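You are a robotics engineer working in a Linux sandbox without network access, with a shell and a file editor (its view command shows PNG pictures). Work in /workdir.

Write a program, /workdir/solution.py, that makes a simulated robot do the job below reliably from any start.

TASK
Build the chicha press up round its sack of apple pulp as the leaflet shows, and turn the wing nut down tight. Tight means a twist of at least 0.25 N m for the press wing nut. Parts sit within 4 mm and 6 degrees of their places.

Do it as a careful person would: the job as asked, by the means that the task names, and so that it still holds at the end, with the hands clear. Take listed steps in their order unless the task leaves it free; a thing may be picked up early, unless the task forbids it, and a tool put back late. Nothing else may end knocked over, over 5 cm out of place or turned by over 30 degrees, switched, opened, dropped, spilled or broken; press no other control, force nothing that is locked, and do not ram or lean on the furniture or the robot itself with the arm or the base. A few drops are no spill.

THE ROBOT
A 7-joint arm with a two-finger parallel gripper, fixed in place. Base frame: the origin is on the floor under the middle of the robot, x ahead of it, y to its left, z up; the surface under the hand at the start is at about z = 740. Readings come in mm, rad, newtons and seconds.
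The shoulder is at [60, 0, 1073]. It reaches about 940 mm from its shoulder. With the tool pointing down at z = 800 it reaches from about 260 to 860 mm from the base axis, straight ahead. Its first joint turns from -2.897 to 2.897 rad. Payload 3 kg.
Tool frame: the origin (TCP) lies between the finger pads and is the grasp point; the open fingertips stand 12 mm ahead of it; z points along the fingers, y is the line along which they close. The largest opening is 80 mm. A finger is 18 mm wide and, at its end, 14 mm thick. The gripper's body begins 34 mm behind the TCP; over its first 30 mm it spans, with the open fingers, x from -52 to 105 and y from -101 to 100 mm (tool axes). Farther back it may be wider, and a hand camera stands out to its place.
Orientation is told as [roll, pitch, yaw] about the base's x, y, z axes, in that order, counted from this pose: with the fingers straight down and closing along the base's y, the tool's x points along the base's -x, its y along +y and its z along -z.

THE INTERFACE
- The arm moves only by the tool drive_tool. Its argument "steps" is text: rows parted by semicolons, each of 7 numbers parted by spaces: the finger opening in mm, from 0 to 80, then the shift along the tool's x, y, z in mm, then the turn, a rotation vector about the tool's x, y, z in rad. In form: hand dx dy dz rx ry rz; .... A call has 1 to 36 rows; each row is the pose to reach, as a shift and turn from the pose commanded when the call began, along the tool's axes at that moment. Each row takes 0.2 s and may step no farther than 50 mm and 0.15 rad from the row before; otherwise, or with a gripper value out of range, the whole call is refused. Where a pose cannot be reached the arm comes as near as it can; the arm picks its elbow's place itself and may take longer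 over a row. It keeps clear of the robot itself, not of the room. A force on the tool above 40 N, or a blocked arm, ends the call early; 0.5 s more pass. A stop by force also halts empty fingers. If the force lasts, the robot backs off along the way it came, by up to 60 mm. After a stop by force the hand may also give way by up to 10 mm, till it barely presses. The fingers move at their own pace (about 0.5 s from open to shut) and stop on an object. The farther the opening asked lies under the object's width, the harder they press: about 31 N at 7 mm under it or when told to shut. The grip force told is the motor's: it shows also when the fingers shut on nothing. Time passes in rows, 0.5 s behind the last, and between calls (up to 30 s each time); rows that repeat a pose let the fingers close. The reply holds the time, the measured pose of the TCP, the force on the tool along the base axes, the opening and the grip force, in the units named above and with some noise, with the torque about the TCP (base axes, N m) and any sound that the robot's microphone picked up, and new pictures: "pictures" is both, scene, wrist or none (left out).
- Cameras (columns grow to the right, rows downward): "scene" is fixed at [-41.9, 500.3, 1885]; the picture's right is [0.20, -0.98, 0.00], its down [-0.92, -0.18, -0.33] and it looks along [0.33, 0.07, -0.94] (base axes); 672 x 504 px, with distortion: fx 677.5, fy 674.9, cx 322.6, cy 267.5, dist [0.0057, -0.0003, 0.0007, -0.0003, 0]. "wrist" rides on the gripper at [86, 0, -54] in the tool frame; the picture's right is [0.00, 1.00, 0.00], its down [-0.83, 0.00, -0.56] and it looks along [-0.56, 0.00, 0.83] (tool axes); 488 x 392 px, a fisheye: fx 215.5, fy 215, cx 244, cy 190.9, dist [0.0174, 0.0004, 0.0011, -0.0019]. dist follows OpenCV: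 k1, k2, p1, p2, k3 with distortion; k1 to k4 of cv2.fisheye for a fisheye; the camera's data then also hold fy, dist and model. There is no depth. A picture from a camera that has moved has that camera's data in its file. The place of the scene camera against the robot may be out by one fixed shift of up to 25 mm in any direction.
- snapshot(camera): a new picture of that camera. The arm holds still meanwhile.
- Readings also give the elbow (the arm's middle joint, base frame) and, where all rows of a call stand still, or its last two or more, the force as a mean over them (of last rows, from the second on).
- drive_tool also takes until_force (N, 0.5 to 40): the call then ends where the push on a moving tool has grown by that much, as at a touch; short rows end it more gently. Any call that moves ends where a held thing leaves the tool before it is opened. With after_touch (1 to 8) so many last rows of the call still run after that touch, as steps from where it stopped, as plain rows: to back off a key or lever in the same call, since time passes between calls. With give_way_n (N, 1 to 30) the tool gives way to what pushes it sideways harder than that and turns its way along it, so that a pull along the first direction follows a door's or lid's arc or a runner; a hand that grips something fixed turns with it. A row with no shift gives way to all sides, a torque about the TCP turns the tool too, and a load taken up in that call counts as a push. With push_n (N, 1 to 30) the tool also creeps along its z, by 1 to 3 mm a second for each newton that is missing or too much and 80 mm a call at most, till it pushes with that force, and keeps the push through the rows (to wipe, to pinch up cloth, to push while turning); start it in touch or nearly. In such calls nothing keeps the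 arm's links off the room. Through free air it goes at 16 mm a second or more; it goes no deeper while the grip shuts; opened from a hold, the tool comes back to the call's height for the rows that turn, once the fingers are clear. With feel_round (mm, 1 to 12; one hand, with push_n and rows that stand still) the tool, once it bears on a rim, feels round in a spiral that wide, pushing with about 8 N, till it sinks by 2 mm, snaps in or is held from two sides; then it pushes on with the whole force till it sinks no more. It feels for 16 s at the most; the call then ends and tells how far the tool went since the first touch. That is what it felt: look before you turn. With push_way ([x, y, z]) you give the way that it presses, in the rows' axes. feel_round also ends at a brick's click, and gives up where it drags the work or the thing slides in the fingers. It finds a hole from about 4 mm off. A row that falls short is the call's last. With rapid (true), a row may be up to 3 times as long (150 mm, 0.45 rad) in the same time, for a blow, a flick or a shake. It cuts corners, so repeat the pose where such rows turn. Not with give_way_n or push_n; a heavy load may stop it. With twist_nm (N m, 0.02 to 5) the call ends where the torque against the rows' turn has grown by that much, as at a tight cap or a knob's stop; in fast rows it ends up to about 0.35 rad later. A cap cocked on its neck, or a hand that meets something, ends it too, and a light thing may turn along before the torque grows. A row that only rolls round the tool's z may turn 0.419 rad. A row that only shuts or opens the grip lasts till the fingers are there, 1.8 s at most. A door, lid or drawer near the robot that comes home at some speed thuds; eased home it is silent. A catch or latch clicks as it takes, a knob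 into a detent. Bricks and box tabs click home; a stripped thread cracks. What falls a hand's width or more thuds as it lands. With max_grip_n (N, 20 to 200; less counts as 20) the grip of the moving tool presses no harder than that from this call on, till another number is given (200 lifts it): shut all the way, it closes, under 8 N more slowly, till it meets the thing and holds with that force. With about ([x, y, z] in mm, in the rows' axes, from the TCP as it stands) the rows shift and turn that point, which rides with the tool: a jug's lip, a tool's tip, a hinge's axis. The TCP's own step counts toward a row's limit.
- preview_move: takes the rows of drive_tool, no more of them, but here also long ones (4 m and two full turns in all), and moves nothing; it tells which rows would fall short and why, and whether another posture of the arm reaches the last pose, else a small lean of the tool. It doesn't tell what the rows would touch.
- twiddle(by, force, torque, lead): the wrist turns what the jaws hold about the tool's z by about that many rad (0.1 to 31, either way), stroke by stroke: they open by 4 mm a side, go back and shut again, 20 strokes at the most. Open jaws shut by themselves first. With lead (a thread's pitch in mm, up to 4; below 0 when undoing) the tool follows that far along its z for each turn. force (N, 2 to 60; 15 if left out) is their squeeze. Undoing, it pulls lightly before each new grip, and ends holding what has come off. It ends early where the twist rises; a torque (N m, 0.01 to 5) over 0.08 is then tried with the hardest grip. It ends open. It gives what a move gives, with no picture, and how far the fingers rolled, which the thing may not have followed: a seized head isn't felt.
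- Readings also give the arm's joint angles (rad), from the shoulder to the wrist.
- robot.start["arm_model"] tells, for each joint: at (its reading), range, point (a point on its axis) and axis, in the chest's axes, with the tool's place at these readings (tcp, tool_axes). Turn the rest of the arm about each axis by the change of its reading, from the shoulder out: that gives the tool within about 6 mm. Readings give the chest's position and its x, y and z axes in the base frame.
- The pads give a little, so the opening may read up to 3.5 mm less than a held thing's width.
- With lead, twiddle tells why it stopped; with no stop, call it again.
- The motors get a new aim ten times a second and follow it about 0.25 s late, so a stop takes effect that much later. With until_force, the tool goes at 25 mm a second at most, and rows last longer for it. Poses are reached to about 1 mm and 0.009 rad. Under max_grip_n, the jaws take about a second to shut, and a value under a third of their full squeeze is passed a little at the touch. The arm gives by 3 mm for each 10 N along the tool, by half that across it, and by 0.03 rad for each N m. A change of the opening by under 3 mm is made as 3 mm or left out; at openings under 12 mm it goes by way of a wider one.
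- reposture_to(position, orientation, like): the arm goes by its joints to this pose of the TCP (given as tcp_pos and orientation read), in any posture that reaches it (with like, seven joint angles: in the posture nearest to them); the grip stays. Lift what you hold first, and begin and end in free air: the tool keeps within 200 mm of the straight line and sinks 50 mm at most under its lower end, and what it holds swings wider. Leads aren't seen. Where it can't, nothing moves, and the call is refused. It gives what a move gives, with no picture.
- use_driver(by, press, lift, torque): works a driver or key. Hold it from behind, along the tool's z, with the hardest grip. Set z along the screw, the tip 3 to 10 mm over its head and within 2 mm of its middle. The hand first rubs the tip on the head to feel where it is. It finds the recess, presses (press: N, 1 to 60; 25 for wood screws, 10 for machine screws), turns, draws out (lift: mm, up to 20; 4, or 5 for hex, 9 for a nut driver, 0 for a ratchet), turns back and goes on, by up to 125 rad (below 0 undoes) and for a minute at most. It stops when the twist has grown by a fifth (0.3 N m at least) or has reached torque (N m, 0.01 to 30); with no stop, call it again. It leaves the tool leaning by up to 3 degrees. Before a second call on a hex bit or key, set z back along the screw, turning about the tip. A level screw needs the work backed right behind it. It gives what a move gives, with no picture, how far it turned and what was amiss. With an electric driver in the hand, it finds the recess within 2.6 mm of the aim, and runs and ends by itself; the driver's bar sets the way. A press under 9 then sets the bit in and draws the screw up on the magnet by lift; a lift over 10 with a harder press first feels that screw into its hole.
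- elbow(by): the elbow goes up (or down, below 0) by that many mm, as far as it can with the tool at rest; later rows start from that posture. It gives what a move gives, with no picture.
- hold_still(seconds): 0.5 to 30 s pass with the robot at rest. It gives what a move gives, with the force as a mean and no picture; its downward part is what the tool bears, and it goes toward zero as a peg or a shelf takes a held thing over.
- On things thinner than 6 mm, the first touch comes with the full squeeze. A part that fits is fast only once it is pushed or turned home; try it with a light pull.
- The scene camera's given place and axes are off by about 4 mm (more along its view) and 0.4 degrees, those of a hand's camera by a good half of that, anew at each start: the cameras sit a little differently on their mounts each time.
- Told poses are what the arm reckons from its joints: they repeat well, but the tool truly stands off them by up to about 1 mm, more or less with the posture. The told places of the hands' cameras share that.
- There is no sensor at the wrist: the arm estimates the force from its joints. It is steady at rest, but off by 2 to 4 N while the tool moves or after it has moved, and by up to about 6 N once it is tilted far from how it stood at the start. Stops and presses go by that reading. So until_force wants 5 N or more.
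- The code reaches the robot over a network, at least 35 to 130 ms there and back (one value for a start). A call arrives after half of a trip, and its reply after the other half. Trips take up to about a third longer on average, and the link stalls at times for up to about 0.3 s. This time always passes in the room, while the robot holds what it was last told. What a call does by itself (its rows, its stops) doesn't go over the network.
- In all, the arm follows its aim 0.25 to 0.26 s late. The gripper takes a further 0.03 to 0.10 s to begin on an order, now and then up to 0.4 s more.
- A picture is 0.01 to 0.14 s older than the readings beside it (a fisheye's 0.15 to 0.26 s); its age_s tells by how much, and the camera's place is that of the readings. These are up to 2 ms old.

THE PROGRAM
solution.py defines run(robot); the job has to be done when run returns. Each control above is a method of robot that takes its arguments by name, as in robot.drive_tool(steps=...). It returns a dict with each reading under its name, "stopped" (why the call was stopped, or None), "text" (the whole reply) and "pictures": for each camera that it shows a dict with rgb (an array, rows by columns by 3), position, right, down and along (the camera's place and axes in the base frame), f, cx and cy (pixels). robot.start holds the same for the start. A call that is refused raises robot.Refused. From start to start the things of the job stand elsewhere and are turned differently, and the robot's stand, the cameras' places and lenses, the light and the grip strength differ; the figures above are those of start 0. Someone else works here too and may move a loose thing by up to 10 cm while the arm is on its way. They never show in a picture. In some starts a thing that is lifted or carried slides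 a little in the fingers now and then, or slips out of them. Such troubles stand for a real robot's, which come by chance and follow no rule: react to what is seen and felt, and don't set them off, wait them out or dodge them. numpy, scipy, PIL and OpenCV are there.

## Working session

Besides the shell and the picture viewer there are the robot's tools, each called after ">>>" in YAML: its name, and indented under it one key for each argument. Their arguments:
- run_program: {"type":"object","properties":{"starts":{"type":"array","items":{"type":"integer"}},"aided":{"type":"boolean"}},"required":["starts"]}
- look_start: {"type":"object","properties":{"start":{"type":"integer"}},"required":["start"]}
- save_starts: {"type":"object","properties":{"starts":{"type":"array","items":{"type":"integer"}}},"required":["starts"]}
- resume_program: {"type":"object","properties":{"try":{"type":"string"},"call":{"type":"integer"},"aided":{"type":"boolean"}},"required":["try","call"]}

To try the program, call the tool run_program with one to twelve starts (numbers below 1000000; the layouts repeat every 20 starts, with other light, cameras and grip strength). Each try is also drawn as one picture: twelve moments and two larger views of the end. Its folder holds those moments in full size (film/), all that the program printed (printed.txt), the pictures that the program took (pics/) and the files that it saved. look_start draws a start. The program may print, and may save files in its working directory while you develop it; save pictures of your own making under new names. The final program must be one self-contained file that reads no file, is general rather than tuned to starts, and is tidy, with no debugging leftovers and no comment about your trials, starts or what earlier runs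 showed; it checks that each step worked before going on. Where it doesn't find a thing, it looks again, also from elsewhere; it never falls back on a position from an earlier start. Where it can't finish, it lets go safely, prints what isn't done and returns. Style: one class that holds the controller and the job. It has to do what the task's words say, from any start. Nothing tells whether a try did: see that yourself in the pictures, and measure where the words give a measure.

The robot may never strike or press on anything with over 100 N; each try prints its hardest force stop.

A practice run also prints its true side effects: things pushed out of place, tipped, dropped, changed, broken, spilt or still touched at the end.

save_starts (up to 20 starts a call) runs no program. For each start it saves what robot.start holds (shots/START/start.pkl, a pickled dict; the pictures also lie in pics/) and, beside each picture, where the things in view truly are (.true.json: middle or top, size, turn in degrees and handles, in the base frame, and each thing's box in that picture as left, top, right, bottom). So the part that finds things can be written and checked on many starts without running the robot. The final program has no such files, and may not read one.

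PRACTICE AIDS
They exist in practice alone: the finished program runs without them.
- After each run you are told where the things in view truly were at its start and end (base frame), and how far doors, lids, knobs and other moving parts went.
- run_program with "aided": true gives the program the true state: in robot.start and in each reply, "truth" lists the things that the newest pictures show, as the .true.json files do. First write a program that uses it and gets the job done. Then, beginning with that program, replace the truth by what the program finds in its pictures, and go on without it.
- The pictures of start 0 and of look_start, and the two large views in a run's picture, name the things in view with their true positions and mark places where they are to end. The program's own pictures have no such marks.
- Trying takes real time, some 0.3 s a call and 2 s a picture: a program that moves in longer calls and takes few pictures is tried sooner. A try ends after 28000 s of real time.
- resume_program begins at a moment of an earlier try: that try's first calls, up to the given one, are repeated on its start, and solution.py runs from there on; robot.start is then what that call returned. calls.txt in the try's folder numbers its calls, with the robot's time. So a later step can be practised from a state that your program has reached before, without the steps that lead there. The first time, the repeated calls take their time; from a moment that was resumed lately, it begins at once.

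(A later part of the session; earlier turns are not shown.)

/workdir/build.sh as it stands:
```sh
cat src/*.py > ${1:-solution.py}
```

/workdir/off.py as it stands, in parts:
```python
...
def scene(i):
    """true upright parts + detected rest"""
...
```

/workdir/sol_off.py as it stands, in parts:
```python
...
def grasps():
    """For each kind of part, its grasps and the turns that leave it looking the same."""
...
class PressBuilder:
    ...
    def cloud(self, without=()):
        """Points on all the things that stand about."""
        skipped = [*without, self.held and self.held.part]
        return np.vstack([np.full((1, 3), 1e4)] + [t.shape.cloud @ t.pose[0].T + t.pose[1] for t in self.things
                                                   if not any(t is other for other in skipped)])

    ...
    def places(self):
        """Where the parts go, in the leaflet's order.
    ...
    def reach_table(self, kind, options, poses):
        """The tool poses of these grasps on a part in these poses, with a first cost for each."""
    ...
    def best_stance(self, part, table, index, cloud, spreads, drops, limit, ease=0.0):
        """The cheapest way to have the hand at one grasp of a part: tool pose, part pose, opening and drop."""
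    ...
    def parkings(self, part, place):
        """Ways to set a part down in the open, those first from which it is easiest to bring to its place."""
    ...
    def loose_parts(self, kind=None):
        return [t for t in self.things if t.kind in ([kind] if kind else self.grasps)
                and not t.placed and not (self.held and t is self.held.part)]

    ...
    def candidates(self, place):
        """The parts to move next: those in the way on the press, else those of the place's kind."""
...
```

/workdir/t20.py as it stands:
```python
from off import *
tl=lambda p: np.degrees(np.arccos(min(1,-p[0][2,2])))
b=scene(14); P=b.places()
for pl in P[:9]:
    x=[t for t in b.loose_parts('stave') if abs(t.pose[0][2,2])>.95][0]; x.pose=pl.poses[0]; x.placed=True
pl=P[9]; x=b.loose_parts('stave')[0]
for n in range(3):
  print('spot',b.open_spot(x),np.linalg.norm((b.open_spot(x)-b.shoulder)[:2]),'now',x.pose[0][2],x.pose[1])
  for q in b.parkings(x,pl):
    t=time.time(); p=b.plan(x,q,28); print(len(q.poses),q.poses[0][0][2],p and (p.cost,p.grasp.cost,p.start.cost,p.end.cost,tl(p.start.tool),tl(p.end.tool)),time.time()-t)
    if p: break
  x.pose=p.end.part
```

```bash
cd /workdir && export OMP_NUM_THREADS=1 OPENBLAS_NUM_THREADS=1 && sed -i 's/x=\[t for t in b.loose_parts(.stave.) if abs(t.pose\[0\]\[2,2\])>.95\]\[0\]/x=b.candidates(pl)[0]/' t20.py && python3 t20.py
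```

```text
spot [737.6  293.36   0.  ] 738.3833069901918 now [-0.03  1.   -0.05] [372.67 401.72 756.85]
1 [0. 0. 1.] None 4.803550720214844
11 [0. 0. 1.] None 5.808248519897461
1 [-1.  0.  0.] None 0.02339315414428711
11 [-1.  0.  0.] None 0.1020345687866211
1 [0. 1. 0.] (np.float64(1.9585241492178151), np.float64(0.09679012345679013), np.float64(0.3353036394930239), np.float64(1.526430386268001), np.float64(3.4303843924455815), np.float64(0.0)) 0.8158705234527588
spot [737.6  293.36   0.  ] 738.3833069901918 now [0. 1. 0.] [737.6  293.36 745.5 ]
1 [0. 0. 1.] None 0.15832281112670898
11 [0. 0. 1.] None 0.4446089267730713
1 [-1.  0.  0.] None 0.02187514305114746
11 [-1.  0.  0.] None 0.09972357749938965
1 [0. 1. 0.] (np.float64(3.1496508959927922), np.float64(0.09679012345679013), np.float64(1.526430386268001), np.float64(1.526430386268001), np.float64(0.0), np.float64(0.0)) 0.34052348136901855
spot [737.6  293.36   0.  ] 738.3833069901918 now [ 0. -1.  0.] [737.6  293.36 745.5 ]
1 [0. 0. 1.] None 0.1528301239013672
11 [0. 0. 1.] None 0.419849157333374
1 [-1.  0.  0.] None 0.022157669067382812
11 [-1.  0.  0.] None 0.09986662864685059
1 [0. 1. 0.] (np.float64(3.1496508959927922), np.float64(0.09679012345679013), np.float64(1.526430386268001), np.float64(1.526430386268001), np.float64(0.0), np.float64(0.0)) 0.3675804138183594
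```

```bash
cd /workdir && export OMP_NUM_THREADS=1 OPENBLAS_NUM_THREADS=1 && cat > t20.py <<'E'
from off import *
tl=lambda p: np.degrees(np.arccos(min(1,-p[0][2,2])))
b=scene(14); P=b.places()
for pl in P[:9]:
    x=b.candidates(pl)[0]; x.pose=pl.poses[0]; x.placed=True
pl=P[9]; x=b.loose_parts('stave')[0]
q=list(b.parkings(x,pl)); x.pose=q[4].poses[0]; print(x.pose)
o=b.grasps['stave'][0]; pk=b.reach_table('stave',o,[x.pose]); pt=b.reach_table('stave',o,q[1].poses)
for k,g in enumerate(o):
    if np.isfinite(pk.costs[k].min()+pt.costs[k].min()) and pk.lowest[k][np.isfinite(pk.costs[k])].max()>0:
        print(k,g.width,g.pose[1],g.pose[0][:,2],'%.1f'%g.cost,pk.costs[k],pk.lowest[k],pt.costs[k].min(), b.best_stance(x,pk,k,b.cloud(),(13,7),(0,),28).cost)
E
python3 t20.py
```

```text
(array([[-0.4 , -0.  ,  0.92],
       [ 0.92, -0.  ,  0.4 ],
       [ 0.  ,  1.  ,  0.  ]]), array([737.6 , 293.36, 745.5 ]))
94 32 [  0.   -10.25  30.25] [-0.    0.71 -0.71] 1.7 [ inf 5.96  inf  inf] [-2.42  0.69 -2.42  0.69] 2.4982293297447136 inf
95 32 [  0.   -11.31  31.31] [-0.    0.71 -0.71] 3.5 [ inf 6.03  inf  inf] [-3.48  1.75 -3.48  1.75] 2.4934923381518366 inf
99 32 [  0.   -10.39  57.5 ] [-0.    0.87 -0.5 ] 4.0 [inf 1.1 inf inf] [1.26 0.74 1.26 0.74] 4.648060445077303 inf
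103 32 [  0.   -10.39  44.  ] [-0.    0.87 -0.5 ] 1.3 [inf 1.1 inf inf] [1.26 0.74 1.26 0.74] 4.468854553276909 inf
104 32 [  0.   -12.56  45.25] [-0.    0.87 -0.5 ] 4.1 [inf 1.1 inf inf] [-0.91  2.91 -0.91  2.91] 4.532718075604764 inf
108 32 [  0.   -10.39  26.  ] [-0.    0.87 -0.5 ] 1.3 [inf 1.1 inf inf] [1.26 0.74 1.26 0.74] 4.5833787021760735 inf
109 32 [  0.   -12.56  27.25] [-0.    0.87 -0.5 ] 4.1 [inf 1.1 inf inf] [-0.91  2.91 -0.91  2.91] 4.5580615012138415 inf
214 32 [ 0.   10.25 30.25] [ 0.   -0.71 -0.71] 1.7 [ inf  inf 5.96  inf] [ 0.69 -2.42  0.69 -2.42] 2.535297992645544 inf
215 32 [ 0.   11.31 31.31] [ 0.   -0.71 -0.71] 3.5 [ inf  inf 6.03  inf] [ 1.75 -3.48  1.75 -3.48] 2.5606138434844605 inf
219 32 [ 0.   10.39 57.5 ] [ 0.   -0.87 -0.5 ] 4.0 [inf inf 1.1 inf] [0.74 1.26 0.74 1.26] 5.211549484852756 inf
223 32 [ 0.   10.39 44.  ] [ 0.   -0.87 -0.5 ] 1.3 [inf inf 1.1 inf] [0.74 1.26 0.74 1.26] 5.531292775920217 inf
224 32 [ 0.   12.56 45.25] [ 0.   -0.87 -0.5 ] 4.1 [inf inf 1.1 inf] [ 2.91 -0.91  2.91 -0.91] 5.446842666562569 inf
228 32 [ 0.   10.39 26.  ] [ 0.   -0.87 -0.5 ] 1.3 [inf inf 1.1 inf] [0.74 1.26 0.74 1.26] 5.59876608436934 inf
229 32 [ 0.   12.56 27.25] [ 0.   -0.87 -0.5 ] 4.1 [inf inf 1.1 inf] [ 2.91 -0.91  2.91 -0.91] 5.506743021826337 inf
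```

```bash
cd /workdir && for i in 17 1 3; do grep -A14 "PICK hoop" runs/017_start$i/log.txt | cut -c1-170 | grep -v track; done; head -1 runs/017_start{17,1,3}/log.txt; grep -h "stave'" runs/017_start{17,1,3}/log.txt | grep seated | cut -c20-100 | head -30
```

```text
PICK hoop [ 683.2 -218.1  749.5]  cost 5.9 w18 open 31 tilt 40/40 drop 0 call 231 t 503.0 cpu 137
   settle 1 [-0.9 -0.5 -0.4] [0.2 0.2 0.2] [ 0.  -0.2  0.2]
   hold [-3.2 -0.1 -1.3] [ 1.9 -0.8 -1.4] rate 0.86 call 240  true [(' hoop', array([-1.6, -0.3,  0.2]), 26.0, 0)]
   held at 17.6 joints [ 0.2  0.8 -0.5  1.5 -0.2  1.3 -0.8]
   hold [-0.  -0.  -0.1] [-0.1  0.3 -0.1] rate 0.92 call 242  true [(' hoop', array([-0.6, -0.8,  0.6]), 60.0, 1)]
   settle 2 [ 0.6  0.7 -0.2] [-0.3  0.1 -0.1] [-0.1 -0.2  0.3]
   open 23 at [514.5 240.7 913.8] F [0.4, 0.4, -2.3] call 245
   put True call 247  true [(' hoop', array([-0. , -3.3,  0.5]), 60.0, 0)]
   seat fit [ 0.8 -2.   0.7] [ 0.3  0.3 -0. ] edges 0.83
   seated, calls 1  true [(' hoop', array([-0. , -3.3,  0.5]), 60.0, 0)]
PICK plate [432.3  15.6 755.5]  cost 5.1 w18 open 31 tilt 8/8 drop 0 call 248 t 544.1 cpu 141
PICK hoop [ 674.5 -149.3  749.5]  cost 5.9 w18 open 31 tilt 40/40 drop 0 call 235 t 510.0 cpu 139
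   (posture) [ 0.6  0.2 -0.8  0.   0.5 -0.  -0.3] 236
   settle 0 [0.1 0.2 0.6] [0.1 0.2 0.6] [-0.3  0.1 -0.1]
   hold [-2.8  0.2 -1. ] [ 1.5 -1.1 -1.2] rate 0.86 call 243  true [(' hoop', array([-1.1, -0.6,  0.8]), 134.0, 1)]
   held at 18.2 joints [ 0.6  0.9 -0.8  1.6  0.1  1.3 -0.9]
   (posture) [ 0.7  0.1 -0.7  0.   0.2 -0.1 -0.2] 244
   hold [-0.3  0.1 -0. ] [ 0.1  0.4 -0.1] rate 0.85 call 245  true [(' hoop', array([-0.6, -0.6,  0.1]), 165.0, 1)]
   settle 1 [ 1.   0.9 -1.7] [-0.1 -0.6  0.7] [-0.2 -0.1  0.3]
     call 247 drive_tool stopped in row 9: the force on the tool changed by as much as was aske [] F [-2.3, 0.0, -2.9]
   open 23 at [515.  241.  916.1] F [-2.3, 0.0, -2.9] call 247
   put True call 249  true [(' hoop', array([ 0.3,  0. , -0.5]), 166.0, 0)]
   seat fit [-0.1  1.8  1. ] [ 0.1  0.7 -0. ] edges 0.81
   seated, calls 1  true [(' hoop', array([ 0.3,  0. , -0.5]), 166.0, 0)]
PICK hoop [ 475.  -157.8  749.5]  cost 5.9 w18 open 31 tilt 40/40 drop 0 call 235 t 538.8 cpu 150
   settle 0 [ 0.5  0.1 -0.1] [ 0.5  0.1 -0.1] [-0.2  0.1 -0.3]
   hold [-2.6  0.  -1.8] [-2.1 -1.   1.1] rate 0.87 call 245  true [(' hoop', array([ 0.1,  1.3, -0.9]), -84.0, 0)]
   held at 17.2 joints [-0.3  0.2 -0.3  2.5  0.8  1.   0.4]
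   hold [-0.5  0.1 -0.1] [-0.1  1.1  0.3] rate 0.83 call 247  true [(' hoop', array([-2.2, -0.2, -0.6]), 14.0, 1)]
   settle 2 [-0.2  0.5 -0.7] [ 0.1  0.  -0.1] [ 0.  -0.1  0.1]
     call 250 drive_tool stopped in row 9: the force on the tool changed by as much as was aske [] F [-0.1, -2.2, -1.1]
   open 23 at [483.2 150.5 914.7] F [-0.1, -2.2, -1.1] call 250
   put True call 252  true [(' hoop', array([-1. , -0.7, -0.5]), 15.0, 0)]
   seat fit [ 0.9 -1.2  1.1] [-0.   0.5 -0. ] edges 0.72
   seated, calls 1  true [(' hoop', array([-1. , -0.7, -0.5]), 15.0, 0)]
PICK plate [464.3  70.  755.5]  cost 5.4 w18 open 31 tilt 4/4 drop 0 call 253 t 586.1 cpu 155
==> runs/017_start17/log.txt <==
press [580.  220.3 740. ] -179.8 mount [-1.4  2.6 -6.8] call 14

==> runs/017_start1/log.txt <==
press [579.8 220.  740. ] -179.8 mount [-1.8 -2.4 -0.2] call 14

==> runs/017_start3/log.txt <==
   (posture) [ 0.9 -0.1 -0.8 -0.  -0.3  0.   0.2] 9
 true [('stave', array([-0.3, -0.6, -0.5]), -162.0, 0)]
 true [('stave', array([ 0.5, -0.7, -0.5]), -18.0, 0)]
 true [('stave', array([-0.3, -0.8, -0.5]), 127.0, 0)]
 true [('stave', array([-0.5, -0.5, -0.5]), 90.0, 0)]
 true [('stave', array([-0.5, -0.1, -0.5]), 54.0, 0)]
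 true [('stave', array([-0.6,  0.5, -0.5]), -126.0, 0)]
 true [('stave', array([-0.5, -0.1, -0.5]), -90.0, 0)]
 true [('stave', array([ 0.2,  0.2, -0.5]), -54.0, 0)]
 true [('stave', array([ 0.4,  0.1, -0.5]), 161.0, 0)]
 true [('stave', array([-0.8, -1. , -0.5]), -162.0, 0)]
 true [('stave', array([ 0. ,  0.7, -0.5]), 18.0, 0)]
 true [('stave', array([ 0.8, -0.4, -0.5]), 162.0, 0)]
 true [('stave', array([ 1. , -0.4, -0.5]), -54.0, 0)]
 true [('stave', array([ 0.7, -0.1, -0.5]), -90.0, 0)]
 true [('stave', array([-0.2,  0.2, -0.5]), -126.0, 0)]
 true [('stave', array([ 0.7, -0.1, -0.5]), -126.0, 0)]
 true [('stave', array([ 0.7,  0.2, -0.5]), 90.0, 0)]
 true [('stave', array([ 0.5, -0.5, -0.5]), -54.0, 0)]
 true [('stave', array([ 0.7,  0.5, -0.5]), -18.0, 0)]
 true [('stave', array([ 0.4, -0.6, -0.5]), 18.0, 0)]
 true [('stave', array([-0.4, -0.1, -0.5]), -162.0, 0)]
 true [('stave', array([ 0.4, -0.1, -0.5]), 162.0, 0)]
 true [('stave', array([-0.4, -0. , -0.5]), 127.0, 0)]
 true [('stave', array([ 0.5,  0.3, -0.5]), -89.0, 0)]
 true [('stave', array([-0.4,  0.6, -0.5]), -126.0, 0)]
 true [('stave', array([-0.6, -0. , -0.5]), 54.0, 0)]
 true [('stave', array([ 0.5,  0.3, -0.5]), 90.0, 0)]
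 true [('stave', array([ 0.4,  0.6, -0.5]), -54.0, 0)]
 true [('stave', array([-0.4, -0.3, -0.5]), -18.0, 0)]
 true [('stave', array([ 0.4, -0.3, -0.5]), 18.0, 0)]
```

```bash
cd /workdir && ls -la && wc -l src/*.py && cat build.sh && cat src/00_head.py
```

```text
total 408
drwxr-xr-x  8 agent agent  4096 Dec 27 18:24 .
drwxr-xr-x 22 root  root   4096 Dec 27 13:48 ..
-rw-r--r--  1 agent agent   666 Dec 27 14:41 base.pkl
-rw-r--r--  1 agent agent    33 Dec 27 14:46 build.sh
-rw-r--r--  1 agent agent  2460 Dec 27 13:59 cam.py
-rw-r--r--  1 agent agent  1719 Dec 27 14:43 col.py
-rw-r--r--  1 agent agent   334 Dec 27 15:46 dev_a.py
-rw-r--r--  1 agent agent   344 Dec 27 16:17 dev_b.py
-rw-r--r--  1 agent agent  1289 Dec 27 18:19 dev_c.py
-rw-r--r--  1 agent agent  5580 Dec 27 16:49 dev_log.py
-rw-r--r--  1 agent agent  2564 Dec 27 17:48 dev_nut.py
-rw-r--r--  1 agent agent  1234 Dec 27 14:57 dev_survey.py
-rw-r--r--  1 agent agent  1324 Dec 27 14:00 explib.py
-rw-r--r--  1 agent agent  2195 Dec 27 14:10 m1.py
-rw-r--r--  1 agent agent  1338 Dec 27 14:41 m2.py
-rw-r--r--  1 agent agent   978 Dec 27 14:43 m3.py
-rw-r--r--  1 agent agent  3338 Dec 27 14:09 meas.py
-rw-r--r--  1 agent agent  1375 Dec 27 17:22 o1.txt
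-rw-r--r--  1 agent agent  2745 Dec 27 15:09 o2.txt
-rw-r--r--  1 agent agent  4910 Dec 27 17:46 off.py
-rw-r--r--  1 agent agent 36967 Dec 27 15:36 old_survey_solution.py
-rw-r--r--  1 agent agent   759 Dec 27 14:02 ortho.py
drwxr-xr-x  2 agent agent  4096 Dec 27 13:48 pics
drwxr-xr-x 44 agent agent  4096 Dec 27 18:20 runs
drwxr-xr-x 42 agent agent  4096 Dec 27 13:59 shots
-rw-r--r--  1 agent agent 81108 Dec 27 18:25 sol_off.py
-rw-r--r--  1 agent agent 87811 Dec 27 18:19 solution.py
drwxr-xr-x  2 agent agent  4096 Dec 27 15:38 src
drwxr-xr-x  3 agent agent  4096 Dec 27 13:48 start0
-rw-r--r--  1 agent agent  1521 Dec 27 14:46 t1.py
-rw-r--r--  1 agent agent  1234 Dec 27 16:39 t10.py
-rw-r--r--  1 agent agent   527 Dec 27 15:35 t11.py
-rw-r--r--  1 agent agent   353 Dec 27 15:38 t12.py
-rw-r--r--  1 agent agent   735 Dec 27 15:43 t13.py
-rw-r--r--  1 agent agent  1699 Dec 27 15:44 t14.py
-rw-r--r--  1 agent agent   913 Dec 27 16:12 t15.py
-rw-r--r--  1 agent agent   737 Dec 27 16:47 t16.py
-rw-r--r--  1 agent agent   718 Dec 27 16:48 t17.py
-rw-r--r--  1 agent agent   698 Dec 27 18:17 t18.py
-rw-r--r--  1 agent agent   416 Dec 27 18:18 t19.py
-rw-r--r--  1 agent agent   925 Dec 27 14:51 t2.py
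-rw-r--r--  1 agent agent   669 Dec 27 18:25 t20.py
-rw-r--r--  1 agent agent   280 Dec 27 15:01 t3.py
-rw-r--r--  1 agent agent   348 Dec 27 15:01 t4.py
-rw-r--r--  1 agent agent   632 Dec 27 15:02 t5.py
-rw-r--r--  1 agent agent  1178 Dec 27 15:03 t6.py
-rw-r--r--  1 agent agent  1713 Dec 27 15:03 t7.py
-rw-r--r--  1 agent agent  1668 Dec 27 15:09 t8.py
-rw-r--r--  1 agent agent   467 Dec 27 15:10 t9.py
drwxr-xr-x  2 agent agent  4096 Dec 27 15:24 v
  279 src/00_head.py
  191 src/10_arm.py
  268 src/20_vision.py
  192 src/30_search.py
  189 src/40_plan.py
  131 src/45_survey.py
  202 src/50_job.py
 1452 total
cat src/*.py > ${1:-solution.py}
"""Builds the chicha press: staves, hoop, half plates, blocks, washer and wing nut.

Parts are found by fitting their shapes to the edges in the hand camera's pictures.
Every grasp and path is checked against those shapes before the arm takes it.
Units are mm, rad and N; a pose is a pair (rotation matrix, position).
"""
import contextlib
import functools
import itertools
from types import SimpleNamespace as Record

import cv2
import numpy as np
from scipy.spatial import cKDTree
from scipy.spatial.transform import Rotation

X, Y, Z = np.eye(3)
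DOWN = np.diag([-1.0, 1.0, -1.0])       # the tool's axes at orientation zero
TABLE = 740.0
TIP = 12.3                              # fingertips ahead of the TCP
UPPER_ARM, FOREARM, WRIST_OFFSET, HAND_LENGTH = 326.6, 392.8, 88.0, 207.0
UPPER_ARM_KINK, FOREARM_KINK = 0.255, 0.212
NEUTRAL, WOOD, BROWN, RED = range(4)    # colour classes

# The press, from the table up; its x axis points along the spout.
POCKET_RADIUS, POCKET_FLOOR, POCKET_MOUTH = 63.5, 50.0, 71.0
SACK_TOP, SPINDLE_TOP = 126.0, 230.0
STAVE_LENGTH = 115.0
HOOP_SEAT, NOTCH_FLOOR = 149.0, SACK_TOP + 23

STOCK = dict(leaflet=1, rack=2, stave=10, block=2, plate=2, nut=1, hoop=1, washer=1)
FAR = 5000
LOOKOUT = 310.0                         # a height above the table that clears all things
WORK_AREA = (250, 600)                  # how far the table reaches in front of the press, and beside it
AWKWARD = 14                            # the cost from which a part is better set down and taken anew
SURE = 0.4                              # the rating from which a thing counts as seen
# How far a pose may be off: shifts along x, y, z, then turns about them.
FLAT = np.array([10, 10, 0, 0, 0, 0.2])
FREE = np.array([4, 4, 4, 0.08, 0.08, 0.08])
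IN_HAND = np.array([1.5, 0.3, 1.5, 0.02, 0.04, 0.02])


class Trouble(Exception):
    """A step did not go as it should."""


def turn(vector):
    return Rotation.from_rotvec(vector).as_matrix()


def turn_vector(matrix):
    return Rotation.from_matrix(matrix).as_rotvec()


def unit(v):
    return v / (np.linalg.norm(v, axis=-1, keepdims=True) + 1e-9)


def heading(v):
    return np.arctan2(v[1], v[0])


def wrap(angle, low=-np.pi):
    return (angle - low) % (2 * np.pi) + low


def compose(a, b):
    return a[0] @ b[0], a[0] @ b[1] + a[1]


def inverse(a):
    return a[0].T, -a[0].T @ a[1]


def shifted(pose, by):
    return pose[0], pose[1] + by


def camera_pose(picture):
    left, _, right = np.linalg.svd(np.array([picture['right'], picture['down'], picture['along']], float).T)
    return left @ right, np.array(picture['position'], float)


def solid(low, high, radius=np.inf, bore=0.0, axes=np.eye(3), at=(0, 0, 0)):
    """A box, cut down to a cylinder or tube about its own z axis where radii are given."""
    return Record(low=np.array(low, float), high=np.array(high, float), radius=radius, bore=bore,
                  axes=axes, at=np.array(at, float))


def tube(radius, bottom, top, bore=0.0, **placing):
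    return solid((-radius - 1, -radius - 1, bottom), (radius + 1, radius + 1, top), radius, bore, **placing)


def gap_to(s, points):
    """Distance of points from a solid, negative inside it."""
    p = (points - s.at) @ s.axes
    d = np.maximum(s.low - p, p - s.high)
    if np.isfinite(s.radius):
        r = np.hypot(p[..., 0], p[..., 1])
        ring = np.maximum(r - s.radius, s.bore - r if s.bore else -np.inf)
        d = np.stack([np.maximum(ring, d[..., :2].max(-1)), d[..., 2]], -1)
    return np.linalg.norm(np.maximum(d, 0), axis=-1) + np.minimum(d.max(-1), 0)


def ray_to(s, origin, rays):
    """How far rays go till they meet a solid; infinite where they miss it."""
    o, d = (origin - s.at) @ s.axes, rays @ s.axes + 1e-9
    a, b = (s.low - o) / d, (s.high - o) / d
    enter, leave = np.minimum(a, b).max(-1), np.maximum(a, b).min(-1)
    if np.isfinite(s.radius):
        flat = (d[..., :2] ** 2).sum(-1)
        nearest = -(d[..., :2] @ o[:2]) / flat
        miss = o[:2] @ o[:2] - nearest ** 2 * flat
        half = np.sqrt(np.maximum(s.radius ** 2 - miss, 0) / flat)
        enter, leave = np.maximum(enter, nearest - half), np.minimum(leave, nearest + half)
        half = np.sqrt(np.maximum(s.bore ** 2 - miss, 0) / flat)
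        enter = np.where(abs(enter - nearest) < half, nearest + half, enter)
    return np.where((enter < leave) & (enter > 0), enter, np.inf)


def between(a, b, step):
    """The middles of equal pieces of a line, each about a step long."""
    a, b = np.asarray(a, float), np.asarray(b, float)
    n = max(1, int(round(np.linalg.norm(b - a) / step)))
    return a + np.multiply.outer((np.arange(n) + 0.5) / n, b - a)


def line(a, b, face, other, step, smooth=0.0):
    """Edge samples, each as point, tangent, the normals of both faces, and a flag for rounds."""
    tangent = unit(np.subtract(b, a, dtype=float))
    return [np.r_[p, tangent, face, other, smooth] for p in between(a, b, step)]


def turned_rows(rows, axes):
    """Samples whose leading columns are vectors, with those vectors turned."""
    width = rows.shape[1] // 3 * 3
    return np.hstack([(rows[:, :width].reshape(-1, 3) @ axes.T).reshape(-1, width), rows[:, width:]])


def outline(s, step):
    """Edge samples and surface samples (point, normal) of one solid, in its part's frame."""
    edges, skin, ends = [], [], ((s.low, -1), (s.high, 1))
    for i, j, k in ((0, 1, 2), (1, 2, 0), (2, 0, 1)):
        u, v, w = np.eye(3)[[i, j, k]]
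        for (first, a), (second, b) in itertools.product(ends, ends):
            corner = first[j] * v + second[k] * w
            edges += line(corner + s.low[i] * u, corner + s.high[i] * u, a * v, b * w, step)
        for (end, a), p, q in itertools.product(ends, between(s.low[j] * v, s.high[j] * v, 7),
                                                between(s.low[k] * w, s.high[k] * w, 7)):
            skin.append(np.r_[end[i] * u + p + q, a * u])
    for radius, side in ((s.radius, 1), (s.bore, -1)):
        if not 0 < radius < np.inf:
            continue
        count = max(12, int(2 * np.pi * radius / step))
        left, right = turn(np.pi / count * Z), turn(-np.pi / count * Z)
        for out in turn(np.outer(np.arange(count) * 2 * np.pi / count, Z)) @ X:
            for end, a in ends:
                edges.append(np.r_[radius * out + end[2] * Z, np.cross(Z, out), side * out, a * Z, 0])
            foot, top = radius * out + s.low[2] * Z, radius * out + s.high[2] * Z
            skin += [np.r_[p, side * out] for p in between(foot, top, 7)]
            if side > 0 and s.high[2] - s.low[2] > radius:
                edges += line(foot, top, left @ out, right @ out, step, 1.0)
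    edges, skin = turned_rows(np.array(edges), s.axes), turned_rows(np.array(skin), s.axes)
    edges[:, :3] += s.at
    skin[:, :3] += s.at
    return edges[abs(gap_to(s, edges[:, :3])) < 0.05], skin[abs(gap_to(s, skin[:, :3])) < 0.05]


def shape(solids, colour, step, period=np.pi, rests=(np.eye(3),), lines=(), unseen=()):
    """A kind of thing: its solids, its visible edges and surface, and the ways it lies on a table."""
    def outside(points):
        return np.min([gap_to(s, points) for s in solids], 0) > 0.1
    edges, skin = (np.vstack(rows) for rows in zip(*(outline(s, step) for s in solids)))
    points, tangents = edges[:, :3], edges[:, 3:6]
    first, second = edges[:, 6:9], edges[:, 9:12]
    edges = edges[outside(points + 0.5 * first - 0.2 * second) & outside(points + 0.5 * second - 0.2 * first)
                  | (edges[:, 12] > 0) & outside(points + 0.3 * (first + second))]
    skin = skin[outside(skin[:, :3] + 0.5 * skin[:, 3:])]
    cloud = np.vstack([edges[edges[:, 12] == 0, :3], skin[:, :3]] + [outline(s, 8)[1][:, :3] for s in unseen])
    edges = np.vstack([edges, *lines])
    shuffle = np.random.default_rng(0).permutation
    return Record(solids=list(solids), bulk=[*solids, *unseen], edges=shuffle(edges), skin=shuffle(skin), cloud=cloud,
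                  middle=(cloud.min(0) + cloud.max(0)) / 2, span=np.ptp(cloud, axis=0).max() / 2, long_axis=np.ptp(cloud, axis=0).argmax(),
                  colour=colour, period=period or 1e-3, rests=rests, size=np.linalg.norm(cloud, axis=1).max())


def press_shape():
    rim = POCKET_MOUTH
    pocket = (line((76.4, -22, rim), (76.4, 22, rim), X, Z, 9) + line((71.2, -16, rim), (71.2, 16, rim), -X, Z, 8)
              + line((76.4, -22, POCKET_FLOOR), (76.4, 22, POCKET_FLOOR), X, X, 11)
              + line((60, 17.8, rim), (70, 17.8, rim), -Y, Z, 5) + line((60, -17.8, rim), (70, -17.8, rim), Y, Z, 5))
    lines = [turned_rows(np.array(pocket), turn(k * np.pi / 5 * Z)) for k in range(10)]
    feet = [solid((90, -15, 0), (124, 15, 6), axes=turn(a * Z)) for a in np.radians([60, 180, 300])]
    solids = [tube(105.5, 44.5, 66, bore=101.4), tube(101.5, 44.5, POCKET_FLOOR), tube(51.2, 70, SACK_TOP + 0.7),
              tube(7.6, SACK_TOP, SPINDLE_TOP), solid((104, -12, 44), (135, 12, 52)), *feet]
    unseen = [tube(54.5, 70, SACK_TOP - 6), tube(78, POCKET_FLOOR, rim - 1, bore=73), tube(98, 0, 44)]
    return shape(solids, RED, 9, 2 * np.pi, lines=lines, unseen=unseen)


def shapes():
    """All kinds of things. Origins lie in the middle of a part's foot, or in a box's middle."""
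    along_x, on_x, on_y = turn(np.pi / 2 * Y), turn(np.pi / 2 * X), turn(np.pi / 2 * Y)
    wings = dict(axes=along_x, at=(0, 0, 17))
    plate = [solid((-56, 0.5, 0), (-8.8, 56, 12), 55.5), solid((8.8, 0.5, 0), (56, 56, 12), 55.5),
             solid((-8.8, 9, 0), (8.8, 56, 12), 55.5), solid((-40, 22, 12), (40, 36.4, 23)),
             solid((-9, 22, 23), (9, 36.4, 31)), solid((-40, 22, 23), (-33, 36.4, 31)), solid((33, 22, 23), (40, 36.4, 31))]
    rack = [solid((-130, -29, 0), (130, 29, 8))] + [
        solid((max(x - 20.5, -130), -29, 8), (min(x + 20.5, 130), 29, 24)) for x in range(-135, 136, 54)]
    return dict(
        press=press_shape(),
        leaflet=shape([solid((-1, -210, 0), (0, 210, 297), axes=turn(-np.pi / 6 * Y), at=(0, 0, 6))], None, 14, 2 * np.pi,
                      unseen=[solid((-150, -210, 0), (-5, 210, 4))]),
        rack=shape(rack, WOOD, 14),
        stave=shape([solid((-16, -5.5, -57.5), (16, 5.5, 57.5))], WOOD, 6, rests=(np.eye(3), on_x, on_y)),
        block=shape([solid((-11, -42, -22.5), (11, 42, 22.5))], BROWN, 6, rests=(np.eye(3), on_y, on_x)),
        plate=shape(plate, WOOD, 5, 2 * np.pi),
        hoop=shape([tube(77.5, 16, 19, bore=59.5), tube(77.5, 0, 16, bore=73)], NEUTRAL, 7, None),
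        washer=shape([tube(28, 0, 12, bore=9.5)], NEUTRAL, 4, None),
        nut=shape([tube(18, 0, 28, bore=8.3), tube(6.5, -48, -17, **wings), tube(6.5, 17, 48, **wings),
                   tube(8.5, -61, -48, **wings), tube(8.5, 48, 61, **wings)], RED, 4))


def pinches(centre, closing, up, width, half, leans, anchors, backs, flips=(1,), cost=0.0):
    """Grasps across two parallel faces, as tool poses in the part's frame, with the cost of a small hold."""
    across, found = np.cross(closing, up), []
    pad = np.array(list(itertools.product(np.linspace(-8, 8, 17), (0,), np.linspace(-5, 11, 17))))
    for lean, (sideways, high), back, flip in itertools.product(np.radians(leans), anchors, backs, flips):
        along = -np.cos(lean) * up - np.sin(lean) * across
        axes = np.array([np.cross(flip * closing, along), flip * closing, along]).T
        point = sideways * across + high * up - back * along
        touched = pad @ axes.T + point
        area = ((abs(touched @ across) <= half[0]) & (abs(touched @ up) <= half[1])).sum()
        if area >= 48:
            found.append(Record(pose=(axes, point + centre), width=width, cost=cost + max(0, (150 - area) / 45) ** 2))
    return found


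def both_ways(*degrees):
    return (0, *degrees, *(-d for d in degrees))


def grasps():
    """For each kind of part, its grasps and the turns that leave it looking the same."""
    box = np.array([np.eye(3), *turn(np.pi * np.eye(3))])
    round_ = turn(np.outer(np.arange(24) * np.pi / 12, Z))
    wide, slight = both_ways(15, 30, 45, 60, 75, 90), both_ways(10, 20, 30, 45)
    along_stave = [(0, 51.5), (0, 38), (0, 20)]
    stave = (pinches(0, X, Z, 32, (5.5, 57.5), both_ways(8, 15, 22, 30, 45, 60, 75, 90), along_stave, (0, 6, 9, 12, 14.5, 16))
             + pinches(0, Y, Z, 11, (16, 57.5), wide, along_stave, (0, 8, 16)))
    block = (pinches(0, X, Z, 22, (42, 22.5), wide, [(y, 14) for y in both_ways(15, 30, 36)], (0, 5, 11))
             + pinches(0, Z, X, 45, (42, 11), wide, [(y, 0) for y in both_ways(20, 34)], (5, 12)))
    plate = (pinches(29 * Y + 27 * Z, X, Z, 18, (7, 4), both_ways(4, 8, 12, 20, 30), [(0, 0)], (9.2, 10.2, 11.2, 12.2), (1, -1))
             + pinches(29.2 * Y + 18 * Z, Y, Z, 14, (40, 5), slight, [(x, 0) for x in both_ways(25)], (8, 11), (1, -1)))
    hoop = pinches(68.5 * X + 9.5 * Z, X, Z, 18, (9, 9.5), both_ways(15, 30, 40, 45, 50, 55), [(0, 0)], (4, 6, 8, 10), (1, -1))
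    washer = (pinches(6 * Z, X, Z, 56, (9, 6), both_ways(10, 20), [(0, 0)], (8.2, 9.5, 11))
              + pinches(6 * Z, X, Z, 56, (9, 6), both_ways(30, 45, 55)[1:], [(0, 2), (0, 3.5), (0, 5)], (9,), cost=2))
    nut = pinches(14 * Z, Y, Z, 36, (9, 14), (0,), [(0, 0)], (2, 7))
    for skew in np.radians(both_ways(20, 35)):
        nut += pinches(14 * Z, turn(skew * Z) @ Y, Z, 36, (9, 14), slight, [(0, 0)], (6, 14), cost=AWKWARD)
    return dict(stave=(stave, box), block=(block, box), plate=(plate, box[:1]), hoop=(hoop, round_),
                washer=(washer, round_), nut=(nut, box[::3]))


@functools.lru_cache
def hand_solids(opening):
    """The gripper with its camera and flange, in the tool's frame; the fingers come first."""
    solids = []
    for top, end, width, thickness in ((-4, TIP, 9, 14.5), (-18, -4, 10, 21), (-34, -18, 10.5, 27)):
        solids += [solid((-width, opening / 2, top), (width, opening / 2 + thickness, end)),
                   solid((-width, -opening / 2 - thickness, top), (width, -opening / 2, end))]
    return solids + [solid((-18, -101, -72), (18, 101, -34)), solid((-24, -104, -105), (24, 104, -72)),
                     solid((-52, -16, -100), (-18, 16, -45)), solid((18, -5, -125), (45, 5, -85)),
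                     solid((45, -5, -110), (70, 5, -72)), solid((68, -12, -92), (112, 12, -49)),
                     tube(47, -265, -100), solid((0, -90, -160), (60, 0, -103))]


class PressBuilder:
    """The arm's controller, its eyes, and the job."""
```

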